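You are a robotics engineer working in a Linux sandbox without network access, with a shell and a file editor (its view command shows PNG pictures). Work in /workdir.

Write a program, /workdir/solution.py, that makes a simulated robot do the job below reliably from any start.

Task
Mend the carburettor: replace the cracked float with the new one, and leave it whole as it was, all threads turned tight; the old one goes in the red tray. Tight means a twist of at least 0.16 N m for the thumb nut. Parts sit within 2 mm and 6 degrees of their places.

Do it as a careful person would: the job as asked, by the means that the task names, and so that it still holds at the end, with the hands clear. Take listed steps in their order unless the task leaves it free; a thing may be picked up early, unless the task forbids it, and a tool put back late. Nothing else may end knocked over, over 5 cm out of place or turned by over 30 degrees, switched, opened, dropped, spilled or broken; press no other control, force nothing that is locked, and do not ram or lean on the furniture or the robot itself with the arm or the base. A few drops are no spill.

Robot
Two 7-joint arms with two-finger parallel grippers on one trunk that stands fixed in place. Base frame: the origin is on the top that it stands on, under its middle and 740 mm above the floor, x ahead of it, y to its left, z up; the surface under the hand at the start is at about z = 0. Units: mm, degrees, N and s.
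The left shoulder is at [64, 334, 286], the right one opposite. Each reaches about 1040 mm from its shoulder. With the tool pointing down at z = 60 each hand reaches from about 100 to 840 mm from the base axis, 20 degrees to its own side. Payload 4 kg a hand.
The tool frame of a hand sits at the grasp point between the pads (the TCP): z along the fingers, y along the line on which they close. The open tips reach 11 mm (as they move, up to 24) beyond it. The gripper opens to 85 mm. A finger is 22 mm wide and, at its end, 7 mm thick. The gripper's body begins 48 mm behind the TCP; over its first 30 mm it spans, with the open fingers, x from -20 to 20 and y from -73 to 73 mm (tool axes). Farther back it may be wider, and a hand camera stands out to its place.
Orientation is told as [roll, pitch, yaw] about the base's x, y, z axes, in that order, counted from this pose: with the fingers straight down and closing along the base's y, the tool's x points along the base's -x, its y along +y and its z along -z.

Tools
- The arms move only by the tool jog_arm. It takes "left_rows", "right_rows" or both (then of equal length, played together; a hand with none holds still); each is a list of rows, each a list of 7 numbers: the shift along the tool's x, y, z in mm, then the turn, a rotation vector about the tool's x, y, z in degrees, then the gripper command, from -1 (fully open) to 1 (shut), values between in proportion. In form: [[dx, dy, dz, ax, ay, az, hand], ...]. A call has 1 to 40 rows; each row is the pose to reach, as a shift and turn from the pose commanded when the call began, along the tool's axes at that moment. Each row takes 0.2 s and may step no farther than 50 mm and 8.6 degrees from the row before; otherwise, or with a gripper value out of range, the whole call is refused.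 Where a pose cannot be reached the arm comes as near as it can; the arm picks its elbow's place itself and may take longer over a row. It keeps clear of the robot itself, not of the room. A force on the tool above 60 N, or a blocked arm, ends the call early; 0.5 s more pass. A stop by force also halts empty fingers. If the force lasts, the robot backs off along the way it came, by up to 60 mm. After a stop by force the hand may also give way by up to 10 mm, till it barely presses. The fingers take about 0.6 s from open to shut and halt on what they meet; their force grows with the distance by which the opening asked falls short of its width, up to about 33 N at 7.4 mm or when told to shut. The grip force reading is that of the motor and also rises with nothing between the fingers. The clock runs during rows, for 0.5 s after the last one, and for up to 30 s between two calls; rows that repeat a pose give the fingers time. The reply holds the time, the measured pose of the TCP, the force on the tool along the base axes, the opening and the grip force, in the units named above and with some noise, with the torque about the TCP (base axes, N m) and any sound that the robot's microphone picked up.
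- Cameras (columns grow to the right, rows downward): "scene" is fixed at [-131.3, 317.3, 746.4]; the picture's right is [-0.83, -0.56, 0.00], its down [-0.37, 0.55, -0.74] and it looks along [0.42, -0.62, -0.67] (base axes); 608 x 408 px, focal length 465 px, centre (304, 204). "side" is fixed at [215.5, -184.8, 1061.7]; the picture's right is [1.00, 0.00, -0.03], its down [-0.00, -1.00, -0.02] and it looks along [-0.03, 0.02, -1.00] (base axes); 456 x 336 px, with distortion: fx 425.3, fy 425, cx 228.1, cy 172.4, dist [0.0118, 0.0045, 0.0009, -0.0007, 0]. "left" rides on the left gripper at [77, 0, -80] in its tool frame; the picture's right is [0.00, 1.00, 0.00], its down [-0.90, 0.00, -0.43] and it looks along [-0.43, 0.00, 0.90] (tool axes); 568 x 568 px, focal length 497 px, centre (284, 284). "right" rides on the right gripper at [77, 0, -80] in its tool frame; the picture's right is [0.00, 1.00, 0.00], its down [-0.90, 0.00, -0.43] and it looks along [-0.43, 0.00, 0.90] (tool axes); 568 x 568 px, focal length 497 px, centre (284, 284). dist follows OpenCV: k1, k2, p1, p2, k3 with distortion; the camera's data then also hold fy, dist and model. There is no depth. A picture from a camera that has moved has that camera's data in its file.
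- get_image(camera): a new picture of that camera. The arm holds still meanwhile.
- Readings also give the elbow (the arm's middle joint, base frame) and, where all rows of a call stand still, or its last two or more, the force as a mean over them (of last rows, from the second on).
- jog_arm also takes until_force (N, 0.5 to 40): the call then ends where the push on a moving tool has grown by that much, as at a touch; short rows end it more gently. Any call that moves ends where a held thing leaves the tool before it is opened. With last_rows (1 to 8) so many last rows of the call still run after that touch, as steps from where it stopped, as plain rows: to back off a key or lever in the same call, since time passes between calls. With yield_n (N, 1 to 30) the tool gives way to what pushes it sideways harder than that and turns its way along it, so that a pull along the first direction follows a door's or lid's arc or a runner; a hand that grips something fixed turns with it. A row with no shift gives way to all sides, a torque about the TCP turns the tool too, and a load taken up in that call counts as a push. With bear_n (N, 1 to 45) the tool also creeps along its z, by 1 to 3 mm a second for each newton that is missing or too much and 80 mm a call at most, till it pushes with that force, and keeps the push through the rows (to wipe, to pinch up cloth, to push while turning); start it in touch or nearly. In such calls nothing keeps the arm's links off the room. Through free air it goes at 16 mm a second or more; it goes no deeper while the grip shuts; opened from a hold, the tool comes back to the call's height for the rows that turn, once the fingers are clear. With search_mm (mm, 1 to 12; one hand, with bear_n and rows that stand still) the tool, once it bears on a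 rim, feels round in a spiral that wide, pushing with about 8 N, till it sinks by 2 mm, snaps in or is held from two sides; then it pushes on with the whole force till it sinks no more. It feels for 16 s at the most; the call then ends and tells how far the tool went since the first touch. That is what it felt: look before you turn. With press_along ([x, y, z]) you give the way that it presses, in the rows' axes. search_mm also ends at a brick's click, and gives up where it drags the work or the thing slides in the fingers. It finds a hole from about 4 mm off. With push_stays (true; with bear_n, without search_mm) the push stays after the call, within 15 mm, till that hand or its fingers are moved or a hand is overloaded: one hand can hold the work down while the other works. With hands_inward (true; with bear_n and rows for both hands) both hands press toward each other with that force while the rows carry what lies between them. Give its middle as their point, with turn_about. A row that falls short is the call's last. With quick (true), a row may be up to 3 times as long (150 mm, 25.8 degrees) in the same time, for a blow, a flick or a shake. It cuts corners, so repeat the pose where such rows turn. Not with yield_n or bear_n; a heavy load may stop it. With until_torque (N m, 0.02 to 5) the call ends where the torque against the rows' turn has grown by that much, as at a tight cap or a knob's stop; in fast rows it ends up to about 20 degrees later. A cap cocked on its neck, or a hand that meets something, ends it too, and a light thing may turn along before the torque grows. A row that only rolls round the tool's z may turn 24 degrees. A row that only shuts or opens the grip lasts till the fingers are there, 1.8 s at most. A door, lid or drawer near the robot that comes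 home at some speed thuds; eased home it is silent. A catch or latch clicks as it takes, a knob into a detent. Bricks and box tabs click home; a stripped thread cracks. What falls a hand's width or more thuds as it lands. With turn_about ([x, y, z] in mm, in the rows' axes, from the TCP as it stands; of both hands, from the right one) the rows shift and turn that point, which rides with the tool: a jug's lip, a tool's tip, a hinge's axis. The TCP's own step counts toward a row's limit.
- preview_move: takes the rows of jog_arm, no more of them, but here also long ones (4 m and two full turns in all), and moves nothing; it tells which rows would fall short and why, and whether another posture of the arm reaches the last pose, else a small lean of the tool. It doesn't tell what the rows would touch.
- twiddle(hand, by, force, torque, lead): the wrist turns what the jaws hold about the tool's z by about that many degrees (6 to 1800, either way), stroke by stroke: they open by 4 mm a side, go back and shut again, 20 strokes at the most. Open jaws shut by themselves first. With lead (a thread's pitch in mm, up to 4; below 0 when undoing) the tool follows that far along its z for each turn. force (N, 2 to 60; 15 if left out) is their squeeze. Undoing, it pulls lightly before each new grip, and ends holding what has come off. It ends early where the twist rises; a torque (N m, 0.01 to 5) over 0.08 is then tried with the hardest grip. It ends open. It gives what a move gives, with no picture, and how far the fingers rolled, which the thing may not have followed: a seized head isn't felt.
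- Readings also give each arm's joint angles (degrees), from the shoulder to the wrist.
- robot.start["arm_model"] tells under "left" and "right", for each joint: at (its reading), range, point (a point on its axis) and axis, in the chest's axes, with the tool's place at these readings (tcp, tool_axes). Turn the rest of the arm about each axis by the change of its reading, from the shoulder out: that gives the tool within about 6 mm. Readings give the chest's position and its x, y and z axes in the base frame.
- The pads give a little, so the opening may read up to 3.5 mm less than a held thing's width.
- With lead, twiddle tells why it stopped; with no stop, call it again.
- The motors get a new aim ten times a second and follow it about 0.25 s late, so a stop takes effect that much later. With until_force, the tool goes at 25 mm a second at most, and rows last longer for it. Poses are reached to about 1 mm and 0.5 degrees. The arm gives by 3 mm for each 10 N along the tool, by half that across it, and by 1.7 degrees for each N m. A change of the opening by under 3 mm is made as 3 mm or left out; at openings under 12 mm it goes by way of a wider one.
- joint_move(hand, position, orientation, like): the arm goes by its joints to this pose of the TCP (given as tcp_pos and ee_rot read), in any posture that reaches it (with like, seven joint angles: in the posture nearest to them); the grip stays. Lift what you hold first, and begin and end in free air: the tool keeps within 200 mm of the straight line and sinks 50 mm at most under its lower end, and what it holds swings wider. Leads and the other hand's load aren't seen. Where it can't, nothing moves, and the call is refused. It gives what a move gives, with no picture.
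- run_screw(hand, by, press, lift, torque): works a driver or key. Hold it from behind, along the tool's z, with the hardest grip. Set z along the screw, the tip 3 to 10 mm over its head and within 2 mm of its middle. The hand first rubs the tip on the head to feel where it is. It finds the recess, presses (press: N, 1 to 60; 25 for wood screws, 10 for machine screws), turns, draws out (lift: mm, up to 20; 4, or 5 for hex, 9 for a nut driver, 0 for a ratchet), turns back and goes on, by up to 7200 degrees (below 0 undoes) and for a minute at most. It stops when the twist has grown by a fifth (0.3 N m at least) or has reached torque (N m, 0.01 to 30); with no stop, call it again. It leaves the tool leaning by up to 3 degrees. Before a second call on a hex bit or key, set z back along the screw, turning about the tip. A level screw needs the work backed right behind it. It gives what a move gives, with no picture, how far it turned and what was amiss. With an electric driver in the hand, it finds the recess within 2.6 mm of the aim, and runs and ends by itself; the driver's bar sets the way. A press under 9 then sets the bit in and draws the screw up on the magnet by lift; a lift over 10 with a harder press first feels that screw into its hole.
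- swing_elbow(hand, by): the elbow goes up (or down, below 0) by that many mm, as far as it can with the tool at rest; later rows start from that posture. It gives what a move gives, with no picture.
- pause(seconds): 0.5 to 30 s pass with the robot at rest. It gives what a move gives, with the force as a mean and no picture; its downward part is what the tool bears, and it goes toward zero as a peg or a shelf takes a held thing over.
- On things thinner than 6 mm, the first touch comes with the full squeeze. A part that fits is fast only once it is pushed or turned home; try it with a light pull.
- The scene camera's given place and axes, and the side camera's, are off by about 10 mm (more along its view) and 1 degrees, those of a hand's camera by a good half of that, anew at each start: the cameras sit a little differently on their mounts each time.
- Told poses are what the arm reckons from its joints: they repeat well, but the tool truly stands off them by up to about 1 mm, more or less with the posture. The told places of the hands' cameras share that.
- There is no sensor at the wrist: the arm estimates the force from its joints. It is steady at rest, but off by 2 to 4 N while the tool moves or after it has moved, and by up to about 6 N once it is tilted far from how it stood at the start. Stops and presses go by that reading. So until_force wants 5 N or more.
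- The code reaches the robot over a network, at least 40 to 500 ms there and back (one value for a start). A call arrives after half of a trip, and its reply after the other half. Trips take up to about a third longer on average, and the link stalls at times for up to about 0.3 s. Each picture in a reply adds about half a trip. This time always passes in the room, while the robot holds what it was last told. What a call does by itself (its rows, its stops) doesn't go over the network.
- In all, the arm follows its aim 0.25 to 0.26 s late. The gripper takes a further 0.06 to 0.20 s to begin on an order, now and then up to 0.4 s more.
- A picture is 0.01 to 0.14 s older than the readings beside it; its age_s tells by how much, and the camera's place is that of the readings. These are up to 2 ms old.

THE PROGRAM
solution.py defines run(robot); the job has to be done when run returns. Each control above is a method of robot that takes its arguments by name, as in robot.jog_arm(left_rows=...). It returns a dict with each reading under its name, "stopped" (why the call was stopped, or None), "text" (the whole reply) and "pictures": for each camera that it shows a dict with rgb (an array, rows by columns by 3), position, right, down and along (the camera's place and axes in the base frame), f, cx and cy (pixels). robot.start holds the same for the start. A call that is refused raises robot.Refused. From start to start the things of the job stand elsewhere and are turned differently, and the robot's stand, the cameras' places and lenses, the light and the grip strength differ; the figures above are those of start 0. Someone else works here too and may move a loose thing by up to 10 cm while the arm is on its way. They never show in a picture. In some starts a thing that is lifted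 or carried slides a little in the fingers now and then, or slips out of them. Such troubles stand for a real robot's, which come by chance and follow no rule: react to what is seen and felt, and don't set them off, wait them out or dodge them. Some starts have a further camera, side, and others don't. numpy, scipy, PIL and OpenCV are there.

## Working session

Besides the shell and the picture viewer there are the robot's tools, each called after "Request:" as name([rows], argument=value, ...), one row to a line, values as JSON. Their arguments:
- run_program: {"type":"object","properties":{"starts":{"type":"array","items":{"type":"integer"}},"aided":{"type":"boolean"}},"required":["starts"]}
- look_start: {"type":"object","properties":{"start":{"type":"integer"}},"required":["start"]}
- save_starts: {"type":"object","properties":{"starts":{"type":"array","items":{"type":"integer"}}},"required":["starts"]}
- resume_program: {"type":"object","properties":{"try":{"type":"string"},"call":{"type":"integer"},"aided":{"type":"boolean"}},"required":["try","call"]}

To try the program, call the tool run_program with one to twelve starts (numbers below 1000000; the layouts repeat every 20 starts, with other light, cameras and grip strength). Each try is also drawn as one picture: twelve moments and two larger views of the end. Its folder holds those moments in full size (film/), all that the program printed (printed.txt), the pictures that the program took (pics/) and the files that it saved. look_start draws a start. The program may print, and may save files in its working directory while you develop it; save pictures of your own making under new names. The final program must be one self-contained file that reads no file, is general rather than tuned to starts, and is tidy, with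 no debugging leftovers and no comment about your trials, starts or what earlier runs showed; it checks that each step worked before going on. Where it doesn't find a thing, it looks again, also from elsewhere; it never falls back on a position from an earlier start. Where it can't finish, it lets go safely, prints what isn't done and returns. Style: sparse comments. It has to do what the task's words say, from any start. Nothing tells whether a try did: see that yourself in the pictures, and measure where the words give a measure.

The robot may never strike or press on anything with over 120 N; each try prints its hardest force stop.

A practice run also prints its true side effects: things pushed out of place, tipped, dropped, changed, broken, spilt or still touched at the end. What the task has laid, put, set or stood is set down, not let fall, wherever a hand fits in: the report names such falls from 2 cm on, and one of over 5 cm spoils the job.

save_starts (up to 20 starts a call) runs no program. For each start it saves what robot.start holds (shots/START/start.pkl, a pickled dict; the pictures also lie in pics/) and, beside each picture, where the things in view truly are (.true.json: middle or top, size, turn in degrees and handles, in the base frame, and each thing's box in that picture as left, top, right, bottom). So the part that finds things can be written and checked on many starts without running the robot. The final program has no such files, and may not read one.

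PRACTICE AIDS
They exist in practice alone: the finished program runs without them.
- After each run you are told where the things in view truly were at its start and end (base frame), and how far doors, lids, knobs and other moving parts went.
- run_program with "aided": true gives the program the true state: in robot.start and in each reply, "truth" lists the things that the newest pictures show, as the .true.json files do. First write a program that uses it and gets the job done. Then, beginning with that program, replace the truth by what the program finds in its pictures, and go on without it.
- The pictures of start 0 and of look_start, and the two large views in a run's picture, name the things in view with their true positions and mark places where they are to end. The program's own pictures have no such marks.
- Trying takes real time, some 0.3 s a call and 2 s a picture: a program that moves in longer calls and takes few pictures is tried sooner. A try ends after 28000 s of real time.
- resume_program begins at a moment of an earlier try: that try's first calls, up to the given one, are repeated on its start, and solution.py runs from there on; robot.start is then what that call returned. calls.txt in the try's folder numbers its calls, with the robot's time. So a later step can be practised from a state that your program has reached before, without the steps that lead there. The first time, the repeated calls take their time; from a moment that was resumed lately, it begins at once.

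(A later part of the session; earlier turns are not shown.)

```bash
        roughly = self.outward(p) + self.read("joint angles")[6] * (1 if self.side == "right" else -1)
        self.pose = Pose(p, roughly + wrap(heading - roughly), lean)

    def links(self):
        """Points along the arm, to leave out of a picture."""
        joints = [at(self.shoulder, 30), self.shoulder, self.read("elbow"), *(self.p - self.axes[:, 2] * d for d in (self.WRIST, 60))]
        return np.vstack([np.linspace(a, b, 14) for a, b in zip(joints, joints[1:])])

    def body(self, pose, hand):
        """The hand's balls and some for the forearm, in the base frame."""
        axes = pose.axes
        wrist = pose.p - axes[:, 2] * self.WRIST
        forearm = np.linspace(wrist, at((wrist + self.shoulder) / 2, self.shoulder[2] + 230), 5)
        return np.c_[np.vstack([pose.p + hand[:, :3] @ axes.T, forearm]), np.r_[hand[:, 3], [50] * 5]]

    def outward(self, p):
        return bearing(p - self.shoulder)

    def twist(self, pose):
        return pose.heading - self.outward(pose.p)

    def reaches(self, pose):
        """Whether the wrist is neither too near the shoulder nor too far from it."""
        wrist = pose.p - pose.axes[:, 2] * self.WRIST - self.shoulder
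        return np.hypot(*wrist[:2]) >= self.NEAREST - max(0.0, wrist[2] - 50) / 3 and np.linalg.norm(wrist) <= self.FARTHEST

    def leaning(self, p, twist):
        """The pose at p that leans no farther than the arm's reach demands."""
        out = self.outward(p)
        poses = (Pose(p, out + twist, toward(out) * lean) for lean in sorted(range(-50, 51, 2), key=abs))
        return next(filter(self.reaches, poses), Pose(p, out + twist))

    def arc(self, a, b, lag=1.0):
        """Poses from a to b on a curve about the shoulder; with more lag the wrist turns later."""
        first, last = (np.array([apart(q.p, self.shoulder), self.outward(q.p), q.p[2], self.twist(q)]) for q in (a, b))
        poses = [a]
        for share in np.linspace(0, 1, 2 + int(max(apart(a.p, b.p) / 30, abs(b.heading - a.heading) / 13))):
            radius, out, z, twist = first + (last - first) * share ** np.array([1 / lag, 1 / lag, 1, lag])
            poses.append(self.leaning(at(self.shoulder + toward(out) * radius, z), twist))
        return poses + [b] if apart(a.p, b.p) > 20 or abs(a.heading - b.heading) > 20 else [a, b]

    def call(self, name, **arguments):
        self.state = getattr(self.robot, name)(**arguments)
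        if self.load and self.width < 2 * self.load.radius - 9:
            self.load = None
            self.sync()
            raise Slipped

    def play(self, rows, **options):
        """Run rows of shifts and turns; False if the arm was stopped or fell short."""
        rows = [[float(v) for v in (*row, 1 - self.opening / 42.5)] for row in rows]
        self.call("jog_arm", **{self.side + "_rows": rows}, **options)
        if self.state["stopped"] or "out of reach" in self.state["text"]:
            self.sync()
            return False
        p, axes = self.aim
        self.aim = (p + axes @ rows[-1][:3], axes @ spin(rows[-1][3:6]))
        return True

    def move(self, *poses, step=35, **options):
        """Go through the poses on straight lines; False if the arm was stopped or fell short."""
        path = []
        for a, b in zip((self.pose, *poses), poses):
            turn = np.hypot(b.heading - a.heading, 1.2 * np.linalg.norm(b.lean - a.lean))
            turn = max(turn, np.linalg.norm(turn_of(a.axes.T @ b.axes)))
            count = int(max(1, np.ceil(np.linalg.norm(b.p - a.p) / step), np.ceil(turn / 7)))
            path += [Pose(*(u + (v - u) * k / count for u, v in zip(a, b))) for k in range(1, count + 1)]
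        while path:
            p, axes = self.aim
            rows = [[*axes.T @ (q.p - p), *turn_of(axes.T @ q.axes)] for q in path[:40]]
            rows = list(itertools.takewhile(lambda row: np.linalg.norm(row[3:]) < 160, rows))
            if not self.play(rows, **options):
                return False
            self.pose, path = path[len(rows) - 1], path[len(rows):]
        return True

    def feel(self, z, force):
        """Go straight up or down to z; False if a touch holds the tool back."""
        goal, (line, axes) = self.pose.level(z), self.aim
        for _ in range(5):
            before = self.p[2]
            if self.move(goal, step=4, until_force=force):
                return True
            self.aim, self.pose = (at(line, self.p[2]), axes), goal.level(self.p[2])
            if abs(self.p[2] - before) < 0.7:
                break
        return False

    def roll(self, angle, sink=0.0):
        """Turn about the fingers, slowly enough for the wrist to do it without the elbow."""
        count = int(np.ceil(abs(angle) / 10.5))
        if not self.play(np.linspace(0, [0, 0, sink, 0, 0, angle], count + 1)[1:]):
            raise Trouble("the wrist was stopped in a turn")
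        self.pose = Pose(self.pose.p - UP * sink, self.pose.heading - angle)

    def rest(self):
        self.play([[0] * 6])

    def settle(self):
        """Take up the servo's standing error."""
        for _ in range(4):
            if apart(self.p, self.pose.p) <= 0.45 and abs(self.p[2] - self.pose.p[2]) <= 0.7:
                return
            self.aim = (self.p, self.aim[1])
            self.move(self.pose, self.pose)

    def open_to(self, opening):
        self.opening, self.load = opening, None
        self.rest()

    def shut(self, kind):
        """Close on a part; False, with the fingers open again, if the width is not the part's."""
        self.open_to(0.0)
        if not 2 * kind.radius - 3 < self.width < kind.radius + kind.extent + 2.5:
            self.open_to(kind.opening)
            return False
        self.load = kind
        return True
E
cat > dev/p4_job.py <<'E'


# ---------------------------------------------------------------- the job

HOVER, STROKE, TIGHT = 45.0, 210.0, 0.19
PADS = np.array([0.0, 0.0, 18.0])
NUDGES = [np.zeros(3)] * 2 + [toward(a) * r for r, count in ((1.1, 4), (2.2, 7)) for a in np.arange(count) * 360 / count]
HALF_TURN = np.arange(0, 180, 20.0)
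TABLE = np.array([450.0, 0, 0]) + lattice(760, 7)


def find_leaflet(views, carb):
    """The leaflet stands near the carburettor and faces it."""
    places, found = carb + lattice(440, 22), []
    for yaw in np.arange(0, 360, 9):
        facing = ((carb - places) @ toward(yaw) > 70) & (abs((carb - places) @ toward(yaw + 90)) < 330)
        found += match(views, LEAFLET_PATTERN, places[facing], (yaw,))
    return sharpen(views, LEAFLET_PATTERN, max(found, key=lambda m: m.score), 30, 9)


def studs(place, yaw):
    return [at(place, NUT.seat) + sign * STUD * toward(yaw) for sign in (1, -1)]


def adjust(sightings, mount, carb):
    """The camera mount and the carburettor's place that explain sightings of the nuts best, and how many fit."""
    def misfit(x):
        nuts, errors = studs(x[6:8], x[8]), []
        for view, k, pixel in sightings:
            view.remount(x[:6])
            errors.append((view.project(nuts[k]) - pixel) * np.linalg.norm(nuts[k] - view.eye) / view.f)
        return np.concatenate([np.ravel(errors) / 0.2, x[:6] / [5, 5, 12, 0.6, 0.6, 0.6]])

    best = least_squares(misfit, [*mount, *carb.place[:2], carb.yaw], loss="soft_l1")
    agreeing = np.sum(np.linalg.norm(best.fun[:-6].reshape(-1, 2), axis=1) < 5)
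    return best.x[:6], Match(at(best.x[6:], 0), best.x[8], agreeing)


class Hold(NamedTuple):
    """A part's top and axes in the tool frame, and the hand's pitch at the grip."""
    offset: np.ndarray
    turn: np.ndarray
    pitch: float

    @property
    def level(self):
        """The pitch at which the part would be upright."""
        return float(np.degrees(np.arctan2(self.turn[0, 2], -self.turn[2, 2])))


class Part:
    def __init__(self, name, kind):
        self.name, self.kind = name, kind
        self.top, self.axes = None, np.eye(3)  # as last seen; no top while it is held or lost
        self.seat, self.seat_yaw = None, None  # its top when fitted with the hand's heading there, and its own
        self.hold = None

    def stand(self, top, yaw=0.0):
        self.top, self.axes = top, spin(UP * yaw)

    @property
    def upright(self):
        return self.axes[2, 2] > 0.99

    @property
    def foot(self):
        return at(self.top - self.axes[:, 2] * self.kind.height / 2, self.top[2] - self.kind.below(self.axes))

    @property
    def line(self):
        """The heading that a grip must have, give or take half a turn; None if any will do."""
        if abs(self.axes[2, 2]) < 0.99:
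            return bearing(self.axes[:, 2])
        return bearing(self.axes[:, 0]) if self.kind is COVER else None

    @property
    def on_seat(self):
        return self.seat is not None and self.upright and apart(self.top, self.seat.p) < 4 and self.top[2] > self.kind.seat - 4

    @property
    def posts(self):
        if self.top is None:
            return []
        kind, height = self.kind, self.top[2] + np.max(self.kind.shell @ self.axes[2]) + 4
        if kind is COVER and self.upright:
            return [(*(self.top + self.axes[:, 0] * x)[:2], r, height) for x, r in ((0, kind.radius), (STUD, 8), (-STUD, 8))]
        return [(*self.foot[:2], kind.extent, height)]

    def held_at(self, pose):
        return Hold((self.top - pose.p) @ pose.axes * [1, 0, 1], pose.axes.T @ self.axes, pose.pitch)

    def righting(self, hold):
        """The pitch at which to set it down: turned toward upright if that gets it over, else as it was taken."""
        low, high = self.kind.pitches
        pitch = float(np.clip(hold.level, low, high))
        enough = min(abs(hold.level - hold.pitch), high - low) - 15
        return pitch if abs(pitch - hold.pitch) >= enough else hold.pitch


class Job:
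    def __init__(self, robot):
        self.robot = robot
        self.arms = [Arm(robot, side) for side in ("left", "right")]
        self.arm, self.held, self.carb = None, None, None
        self.mount, self.table, self.scene_shift = np.zeros(6), None, np.zeros(3)
        self.nuts = [Part("first nut", NUT), Part("second nut", NUT)]
        self.cover, self.ring = Part("cover", COVER), Part("baffle ring", RING)
        self.old, self.new = Part("cracked float", OLD_FLOAT), Part("new float", NEW_FLOAT)
        self.room = Room([arm.shoulder for arm in self.arms], [*self.nuts, self.cover, self.ring, self.old, self.new])

    def steps(self):
        yield "find the carburettor", self.survey
        for part in (*self.nuts, self.cover, self.ring):
            yield f"take off the {part.name}", partial(self.bring, part, self.lay_aside)
        yield "put the cracked float in the tray", partial(self.bring, self.old, self.lay_in_tray)
        for part in (self.new, self.ring, self.cover, *self.nuts):
            yield f"fit the {part.name}", partial(self.bring, part, self.fit)
        for nut in self.nuts:
            yield f"tighten the {nut.name}", partial(self.tighten, nut)

    # ------------------------------------------------------------ getting about

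    def route(self, goal):
        """The lowest way across to the goal that keeps the hand and its load clear."""
        arm, hand = self.arm, hand_balls(max(self.arm.width, self.arm.opening))
        if self.held:
            load = self.held.hold.offset + self.held.kind.shell[::3] @ self.held.hold.turn.T
            hand = np.vstack([hand, np.c_[load, np.full(len(load), 4)]])

        def clearance(pose):
            return self.room.clearance(arm.body(pose, hand))

        for level in np.arange(max(arm.pose.p[2], goal.p[2]), 400, 10):
            ends = arm.pose.level(level), goal.level(level)
            needed = min(12, *(clearance(pose.level(max(level, 290))) - 3 for pose in ends))
            for lag in (1, 3, 1 / 3):
                across = arm.arc(*ends, lag)
                if all(clearance(pose) >= needed for pose in across):
                    return [pose if arm.reaches(pose) else arm.leaning(pose.p, arm.twist(pose)) for pose in across]
        raise Trouble("there is no free way")

    def travel(self, goal):
        for _ in range(2):
            across = self.route(goal)
            if self.arm.move(across[0], *across, across[-1], goal):
                return
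            if "force" in (self.arm.state["stopped"] or ""):
                break
        raise Trouble("the arm was stopped on its way")

    def roomiest(self, spot, target, opening, part=None, worth=None):
        """The best pose that puts a point of the tool frame on the target; None where the hand has no room."""
        arm, hand, out = self.arm, hand_balls(opening), self.arm.outward(target)
        line, (low, high) = (part.line, part.kind.pitches) if part else (None, NUT.pitches)
        twists = range(-150, 151, 15) if line is None else wrap(line - out + np.array([0, 180]))
        best, best_rate = None, -np.inf
        for twist, pitch in itertools.product(twists, sorted({low, high, *range(-40, high, 5)}, key=abs)):
            pose = aimed(spot, target, out + twist, pitch)
            rate = -0.02 * abs(twist) - 0.3 * abs(pitch) - 0.3 * max(-pitch, 0) - 18 * bool(pitch) + (worth(pose) if worth else 0)
            if rate + 25 > best_rate and abs(twist) < 165 and arm.reaches(pose) and arm.reaches(pose.shifted(UP * HOVER)):
                gap = self.room.leeway(arm.body(pose, hand), part)
                rate += min(gap, 8 * gap, 25)
                if gap > (-10 if part else 3) and rate > best_rate:
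                    best, best_rate = pose, rate
        return best

    # ------------------------------------------------------------ looking

    def look(self):
        self.arm.rest()
        return View(self.robot.get_image(camera=self.arm.side)["pictures"][self.arm.side], self.mount, self.table)

    def look_at(self, point, distance):
        """A view of the point from this distance or, for want of room, a greater one; None if there is none."""
        arm = self.arm
        for more in (0, 60, 120):
            pose = self.roomiest(arm.camera + arm.gaze * (distance + more), point, arm.width)
            if pose:
                self.travel(pose)
                return self.look()
        return None

    def scene(self, picture=None):
        view = View(picture or self.robot.get_image(camera="scene")["pictures"]["scene"])
        view.eye = view.eye + self.scene_shift
        for arm in self.arms:
            view.blank(arm.links(), 50)
        return view

    def engage(self, cost):
        """Pick the working arm and park the other; False if that changes nothing."""
        arm, idle = sorted(self.arms, key=cost)
        if arm is self.arm:
            return False
        rest = at(idle.shoulder + toward(np.sign(idle.shoulder[1]) * 5) * 270, 430)
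        idle.move(idle.pose.level(max(idle.p[2], 350)), Pose(rest, idle.outward(rest) + np.clip(idle.twist(idle.pose), -140, 140)))
        self.arm = arm
        arm.move(arm.pose.level(max(arm.p[2], 330)))
        return True

    def circle(self, place, z):
        """Views from over a place with the wrist turned three ways."""
        views = []
        for twist in np.array([1, 0, -1]) * np.copysign(100, self.arm.twist(self.arm.pose)):
            self.travel(self.arm.leaning(at(place, z), twist))
            views.append(self.look())
        return views

    def survey(self):
        pictures = self.robot.start["pictures"]
        first, plain = self.scene(pictures["scene"]), View(pictures["scene"])
        for guess in match([plain], CARB_PATTERN, TABLE[TABLE[:, 0] > 0], HALF_TURN, 3):
            guess = sharpen([plain], CARB_PATTERN, guess, 9, 15)
            if guess.score < 1.5 or min(apart(arm.shoulder, guess.place) for arm in self.arms) > 700:
                continue
            self.engage(lambda arm: apart(arm.shoulder, guess.place))
            views = self.circle(guess.place, 310)
            carb = sharpen(views, CARB_PATTERN, match(views, CARB_PATTERN, guess.place + lattice(110, 7), HALF_TURN)[0], 8, 12)
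            if carb.score > 1.6:
                break
        else:
            raise Trouble("the carburettor is not to be seen")
        self.scene_shift = carb.place - guess.place
        first.eye = first.eye + self.scene_shift
        self.room.leaflet = foot, facing, _ = find_leaflet([*views, first, self.scene()], carb.place)
        if self.engage(lambda arm: apart(arm.shoulder, carb.place) - 0.3 * (arm.shoulder - foot) @ toward(facing)):
            views = self.circle(carb.place, 310)
        self.table = np.median([view.table for view in views], 0)
        self.chart(self.calibrate(carb, views), [*views, first, self.scene()])

    def calibrate(self, guess, high_views):
        """Work out both the camera's mount and the carburettor's place from views of its nuts."""
        for z in (205, 235, 195):
            views, carb, mount = high_views + self.circle(guess.place, z), guess, np.zeros(6)
            for reach in (14, 2):
                sightings = []
                for view in views:
                    view.remount(mount)
                    expected = carb if reach < 10 else sharpen([view], CARB_PATTERN, guess, 18, 6)
                    for k, nut in enumerate(studs(expected.place, expected.yaw)):
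                        fit = view.locate(NUT, nut, np.eye(3), lattice(reach, 0.6), FREE)
                        if fit.support > 0.5:
                            sightings.append((view, k, view.project(fit.top)))
                mount, carb = adjust(sightings, mount, carb)
            if carb.score >= 8:
                self.mount = mount
                return carb
        raise Trouble("the carburettor's nuts are not to be made out")

    def chart(self, carb, views):
        """Note the seats of the parts, the free table, the tray and the new float."""
        arm, room, self.carb = self.arm, self.room, carb.place
        heading = arm.outward(self.carb) + wrap(carb.yaw - arm.outward(self.carb), 180)
        for nut, top in zip(self.nuts, studs(self.carb, carb.yaw)):
            nut.top, nut.seat = top, Pose(top, arm.outward(top) + STROKE / 2)
            room.fixtures.append((*top[:2], 5, 131))
        for part in (self.cover, self.ring, self.old):
            part.stand(at(self.carb, part.kind.seat), heading)
            part.seat = Pose(part.top, heading)
        room.fixtures += [(*self.carb[:2], radius, height) for radius, height in ((72, 8), (55, 86), (8, 114))]
        room.map(views)
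        places = room.open_places(TABLE)
        tray = sharpen(views, TRAY_PATTERN, match(views, TRAY_PATTERN, places, HALF_TURN)[0], 8, 14)
        spare = sharpen(views, part_pattern(NEW_FLOAT), match(views, part_pattern(NEW_FLOAT), places)[0], 6, 0)
        room.tray = tray if tray.score > 0.3 else None
        self.new.top = at(spare.place, NEW_FLOAT.height) if spare.score > 0.5 else None

    def measure(self, part, reach):
        """Fit an upright part near the place where it was last seen; False if it is not there."""
        fit = self.look().locate(part.kind, part.top, part.axes, lattice(reach, 0.5), FLAT)
        if fit.support > 0.42:
            part.top, part.axes = fit.top, fit.axes
        return fit.support > 0.42

    def gauge(self, nut):
        """Measure the height of a nut on its stud; False if it is not there."""
        fit = self.look().locate(NUT, at(nut.seat.p, nut.top[2]), np.eye(3), lattice(4, 0.25, UP), RISE)
        if fit.support > 0.4:
            nut.top = fit.top
        return fit.support > 0.4

    def hunt(self, pattern, yaws, near, perches=np.zeros((0, 3))):
        """Places that have the thing's colours, as seen near its last place, where the scene shows it, then all over."""
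        def likely():
            yield near
            for found in match([self.scene()], pattern, self.room.open_places(TABLE), yaws, 3):
                yield found.place
            left = self.room.bare
            while len(left):
                place = left[np.argmin(np.linalg.norm(left - near, axis=1))]
                left = left[np.linalg.norm(left - place, axis=1) > 150]
                yield place

        tried = []
        for place in likely():
            view = self.look_at(place, 330)
            if view:
                self.room.map([view])
                places = np.vstack([self.room.open_places(place + lattice(200, 3)), perches])
                for found in match([view], pattern, places, yaws, 5):
                    if found.score > 0.7 and sum(np.linalg.norm(found.place - other) < 15 for other in tried) < 2:
                        tried.append(found.place)
                        yield found.place

    def find(self, part, near):
        """Search for a part, however it lies, on the table or on the carburettor."""
        kind, part.top = part.kind, None
        twins = [other.foot for other in self.room.parts if other.kind is kind and other.top is not None]
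        perches = at(self.carb, kind.seat - kind.height) + lattice(45, 3)
        for place in self.hunt(part_pattern(kind), HALF_TURN if kind is COVER else (0.0,), at(near, 0), perches):
            view = all(np.linalg.norm(place - twin) > 16 for twin in twins) and self.look_at(place + UP * kind.height / 2, 220)
            fit = view and view.recognise(kind, place)
            if fit and fit.support > 0.6:
                part.top, part.axes = fit.top, fit.axes
                return
        raise Trouble(f"the {part.name} is not to be found")

    def see_tray(self, view, near):
        found = sharpen([view], TRAY_PATTERN, match([view], TRAY_PATTERN, near + lattice(40, 6), HALF_TURN)[0], 8, 14)
        if found.score > 0.8:
            self.room.tray = found
        return found.score > 0.8

    def find_tray(self):
        for place in self.hunt(TRAY_PATTERN, HALF_TURN, self.room.tray.place if self.room.tray else self.carb):
            view = self.look_at(place, 330)
            if view and self.see_tray(view, place):
                return
        raise Trouble("the tray is not to be found")

    def in_hand(self, part):
        """The held part as the camera sees it; None if it has tipped or slid too far in the fingers."""
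        view, arm, kind = self.look(), self.arm, part.kind
        top, axes = arm.p + arm.axes @ part.hold.offset, arm.axes @ part.hold.turn
        free = view.locate(kind, top, axes, lattice(10, 0.5, arm.axes[:, 0], arm.axes[:, 2]), [*FREE, [0, 0, 0, *arm.axes[:, 1]]])
        slide = free.top[2] - top[2]
        flat = view.locate(kind, top + UP * slide * (abs(slide) > 1.2), axes, lattice(5, 0.5), FLAT)
        tipped = np.linalg.norm(turn_of(free.axes @ flat.axes.T)) > 4 and free.support > flat.support
        return None if flat.support < 0.42 or tipped or abs(slide) > 6 else flat

    # ------------------------------------------------------------ taking

    def bring(self, part, put):
        for _ in range(14):
            try:
                if self.take(part) and put(part):
                    return
            except Slipped:
                self.held = None
                self.arm.open_to(part.kind.opening)
                self.find(part, self.arm.p)
                if put == self.lay_aside and part.foot[2] < 20:
                    return
        raise Trouble(f"the {part.name} could not be brought to its place")

    def grip_pose(self, part, refused):
        """How to take a part: for one that has fallen over, so that it can be turned back."""
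        def worth(pose):
            hold = part.held_at(pose)
            blocked = sum(np.linalg.norm(turn_of(pose.axes.T @ other.axes)) < 25 for other in refused)
            return 2 * abs(part.righting(hold) - hold.pitch) - 100 * blocked

        if part.on_seat:
            return Pose(part.top + UP * part.kind.grip, part.seat.heading)
        pose = self.roomiest(PADS, self.pads_place(part), part.kind.opening, part, worth)
        if pose is None:
            raise Trouble(f"there is no room to grip the {part.name}")
        return pose

    def pads_place(self, part):
        return part.foot + UP * (part.kind.height + part.kind.grip) - PADS

    def realigned(self, grip, part):
        turn = 0.0 if part.line is None else wrap(part.line - grip.heading, 180)
        return aimed(PADS, self.pads_place(part), grip.heading + turn, grip.pitch)

    def reach(self, part):
        """Bring the open fingers round a part, looking again on the way."""
        arm, refused = self.arm, []
        if arm.opening != part.kind.opening:
            if apart(arm.p, self.carb) < 70:
                arm.move(arm.pose.level(max(arm.pose.p[2], 170)))
            arm.open_to(part.kind.opening)
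        if part.top is None or not part.upright:
            self.find(part, self.carb if part.top is None else part.top)
        for _ in range(6):
            grip = self.grip_pose(part, refused)
            self.travel(grip.shifted(UP * HOVER))
            if part.upright and not self.measure(part, 5 if part.on_seat else 14):
                self.find(part, part.top)
                continue
            grip = self.realigned(grip, part)
            arm.move(grip.shifted(UP * HOVER))
            if arm.feel(grip.p[2], 10):
                if part.upright and abs(grip.pitch) < 1 and self.measure(part, 4):
                    arm.move(self.realigned(grip, part))
                return arm.settle()
            arm.move(grip.shifted(UP * HOVER))
            refused.append(grip)
            if not part.upright:
                self.find(part, part.top)
        raise Trouble(f"the fingers do not get round the {part.name}")

    def take(self, part):
        arm, kind = self.arm, part.kind
        self.reach(part)
        if part.seat_yaw is None and part.on_seat:
            part.seat, part.seat_yaw = Pose(part.top, arm.pose.heading), bearing(part.axes[:, 0])
            if part is self.old:
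                self.new.seat, self.new.seat_yaw = self.ring.seat.level(kind.seat), 0.0
        if kind is NUT and part.on_seat:
            self.unscrew(part)
        else:
            part.hold = part.held_at(arm.pose._replace(p=arm.p))
            if not arm.shut(kind):
                return False
        if part.on_seat and not arm.feel(kind.seat + kind.grip + kind.lead + 6, 18):
            arm.feel(part.top[2] + kind.grip, 8)
            arm.open_to(kind.opening)
            return False
        self.held, part.top = part, None
        return True

    def unscrew(self, nut):
        """Undo the nut stroke by stroke, till a light pull lifts it."""
        arm = self.arm
        nut.hold = Hold(UP * NUT.grip, FLIP, 0.0)
        for _ in range(26):
            arm.roll(STROKE, arm.pose.p[2] - nut.top[2] - NUT.grip)
            if not arm.shut(NUT):
                break
            arm.roll(-STROKE, -STROKE / 360)
            if nut.top[2] > NUT.seat + 4 and arm.feel(arm.pose.p[2] + 7, 7):
                return
            arm.open_to(NUT.opening)
            if not self.gauge(nut):
                nut.top = nut.top + UP * STROKE / 360
        raise Trouble(f"the {nut.name} does not come off")

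    # ------------------------------------------------------------ putting down

    def resting(self, part, pose, floor):
        """The pose lowered till the held part, or else the fingertips, would touch the floor."""
        drop = part.kind.below(pose.axes @ part.hold.turn) - pose.axes[2] @ part.hold.offset
        return pose.level(floor + max(drop, 24))

    def set_down(self, part, pose, floor):
        """Lower the held part till it stands, and let go; False if it meets something higher up."""
        arm, kind, rest = self.arm, part.kind, self.resting(part, pose, floor)
        arm.feel(rest.p[2] - 6, 6)
        down = arm.p[2] < rest.p[2] + 13
        if down:
            arm.open_to(kind.opening)
            self.held, part.top, part.axes = None, arm.p + arm.axes @ part.hold.offset, arm.axes @ part.hold.turn
            if abs(pose.pitch - part.hold.level) < 30:
                part.stand(at(part.top, floor + kind.height), bearing(part.axes[:, 0]))
        arm.move(rest.shifted(UP * HOVER))
        return down

    def lay_aside(self, part):
        """Set the held part on a free stretch of table, turning it back if it had fallen over."""
        arm, kind, hand = self.arm, part.kind, hand_balls(part.kind.opening)
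        pitch = part.righting(part.hold)
        needed = {0.0, pitch, *(kind.pitches if abs(pitch - part.hold.level) >= 30 else ())}
        places, refused = self.room.bare[self.room.gap(self.room.bare) > kind.extent + 35], []
        places = places[np.argsort(np.linalg.norm(places - self.carb, axis=1))]
        for place, twist in itertools.product(places, (90, -90, 0) if any(needed) else (0,)):
            heading, target = arm.outward(place) + twist, at(place, kind.height + kind.grip) - PADS
            poses = (aimed(PADS, target, heading, angle) for angle in needed)
            if any(apart(place, other) < 70 for other in refused) or not arm.reaches(Pose(at(place, 190), heading)):
                continue
            if all(arm.reaches(q) and arm.reaches(q.shifted(UP * HOVER)) and self.room.leeway(arm.body(q, hand)) > 20 for q in poses):
                pose = self.resting(part, aimed(PADS, target, heading, pitch), 0.0)
                self.travel(pose.shifted(UP * HOVER))
                if self.set_down(part, pose, 0.0):
                    if part.upright and (abs(pitch - part.hold.pitch) > 5 or not self.measure(part, 14)):
                        self.find(part, part.top)
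                    return True
                refused.append(place)
        raise Trouble(f"there is no free place for the {part.name}")

    def lay_in_tray(self, part):
        kind = part.kind
        if not self.room.tray:
            self.find_tray()
        for _ in range(5):
            place = self.room.tray.place
            pose = self.roomiest(PADS, at(place, TRAY_FLOOR + kind.height + kind.grip) - PADS, kind.opening)
            if pose is None:
                raise Trouble("there is no room at the tray")
            if abs(part.hold.level) > 2:
                return not self.lay_aside(part)
            self.travel(pose.shifted(UP * (HOVER + 10)))
            if not self.see_tray(self.look(), place):
                self.find_tray()
            elif apart(place, self.room.tray.place) < 7 and self.set_down(part, pose, TRAY_FLOOR):
                return self.in_tray(part)
        raise Trouble("the float could not be lowered into the tray")

    def in_tray(self, part):
        self.travel(self.arm.pose.level(130))
        if not self.see_tray(self.look(), self.room.tray.place):
            self.find_tray()
        if not (part.upright and self.measure(part, 16)):
            self.find(part, part.top)
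        inside = abs((part.top - self.room.tray.place) @ spin(UP * self.room.tray.yaw))[:2]
        return part.upright and bool(np.all(inside < np.array(TRAY[:2]) / 2 - 12))

    # ------------------------------------------------------------ fitting

    def fit(self, part):
        """Lower the held part onto its post or stud; False if it has to be taken again."""
        arm, kind = self.arm, part.kind
        above = kind.seat + kind.grip + kind.lead + 20
        if abs(part.hold.level) < 2 and abs(part.hold.pitch) < 2:
            self.travel(part.seat.level(above))
            for nudge in NUDGES:
                seen = self.in_hand(part)
                if seen is None:
                    break
                turn = wrap(part.seat_yaw - bearing(seen.axes[:, 0]), 180) if kind is COVER else 0.0
                home = Pose(part.seat.p - spin(UP * turn) @ (seen.top - arm.p) + nudge, arm.pose.heading + turn)
                clear = home.p[2] + kind.lead + 3
                arm.move(home.level(max(arm.pose.p[2], clear)))
                if not arm.feel(clear, 8):
                    break
                arm.settle()
                arm.feel(home.p[2] - 2, 10)
                if kind is NUT and arm.p[2] < home.p[2] + kind.lead - 1.3 and self.start_thread():
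                    return self.run_down(part, arm.p[2] - home.p[2])
                if kind is not NUT and arm.p[2] < home.p[2] + 3:
                    return self.leave_seated(part)
                arm.feel(clear, 18)
                arm.move(Pose(at(home.p, clear), part.seat.heading))
            arm.feel(above, 18)
        return not self.lay_aside(part)

    def leave_seated(self, part):
        self.arm.open_to(part.kind.opening)
        self.held = None
        part.stand(part.seat.p, part.seat_yaw)
        self.arm.move(self.arm.pose.shifted(UP * 25))
        return self.measure(part, 4) and apart(part.top, part.seat.p) < 2

    def start_thread(self):
        """Turn the nut onto its stud, and try it with a light pull."""
        arm = self.arm
        arm.move(arm.pose.shifted(-0.7 * UP))
        arm.roll(STROKE, STROKE / 360)
        return not arm.feel(arm.pose.p[2] + 6, 7)

    def run_down(self, nut, height):
        """Screw the nut on from this height over its seat, till it has stopped sinking."""
        arm, seated = self.arm, 0
        self.held = None
        nut.stand(nut.seat.p + UP * height)
        for _ in range(24):
            arm.open_to(NUT.opening)
            arm.roll(-STROKE)
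            if not self.gauge(nut):
                nut.top = at(nut.top, max(nut.top[2] - STROKE / 360, NUT.seat))
            seated += nut.top[2] < NUT.seat + 0.6
            if seated == 3:
                return True
            arm.move(nut.seat.level(nut.top[2] + NUT.grip))
            if not arm.shut(NUT):
                break
            arm.roll(STROKE, min(STROKE / 360, nut.top[2] - NUT.seat))
        raise Trouble(f"the {nut.name} does not go down its stud")

    def tighten(self, nut):
        arm = self.arm
        for _ in range(4):
            self.reach(nut)
            arm.call("twiddle", hand=arm.side, by=120, force=20, lead=1.0, torque=TIGHT)
            tight = "rose to the torque" in arm.state["text"]
            arm.sync()
            arm.move(nut.seat.level(NUT.seat + NUT.grip))
            if tight and self.gauge(nut) and nut.top[2] < NUT.seat + 1.2:
                return
        raise Trouble(f"the {nut.name} does not come tight")

    def withdraw(self):
        """Set down what is still held, and lift the open hand clear."""
        arm = self.arm
        if self.held:
            with suppress(Trouble, Slipped, self.robot.Refused):
                self.lay_aside(self.held)
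        if arm.load:
            with suppress(Slipped):
                arm.feel(arm.load.height + arm.load.grip - 3, 6)
            arm.open_to(min(arm.width + 14, 85))
        arm.move(arm.pose.shifted(UP * HOVER), arm.leaning(at(arm.p, max(arm.p[2] + HOVER, 300)), arm.twist(arm.pose)))


def run(robot):
    job = Job(robot)
    steps = list(job.steps())
    try:
        while steps:
            steps[0][1]()
            steps.pop(0)
        print("The float is replaced and both nuts are tight.")
    except (Trouble, Slipped, robot.Refused) as trouble:
        print(f"Stopped: {trouble}. Not done: " + "; ".join(name for name, _ in steps))
    if job.arm:
        job.withdraw()
E
sed -i 's/pts,_=outline(kind,top,axes,v.eye)/pts,_=kind.outline(top,axes,v.eye)/' dev/lib.py; ./build.sh
```

```text
1211 solution.py
```

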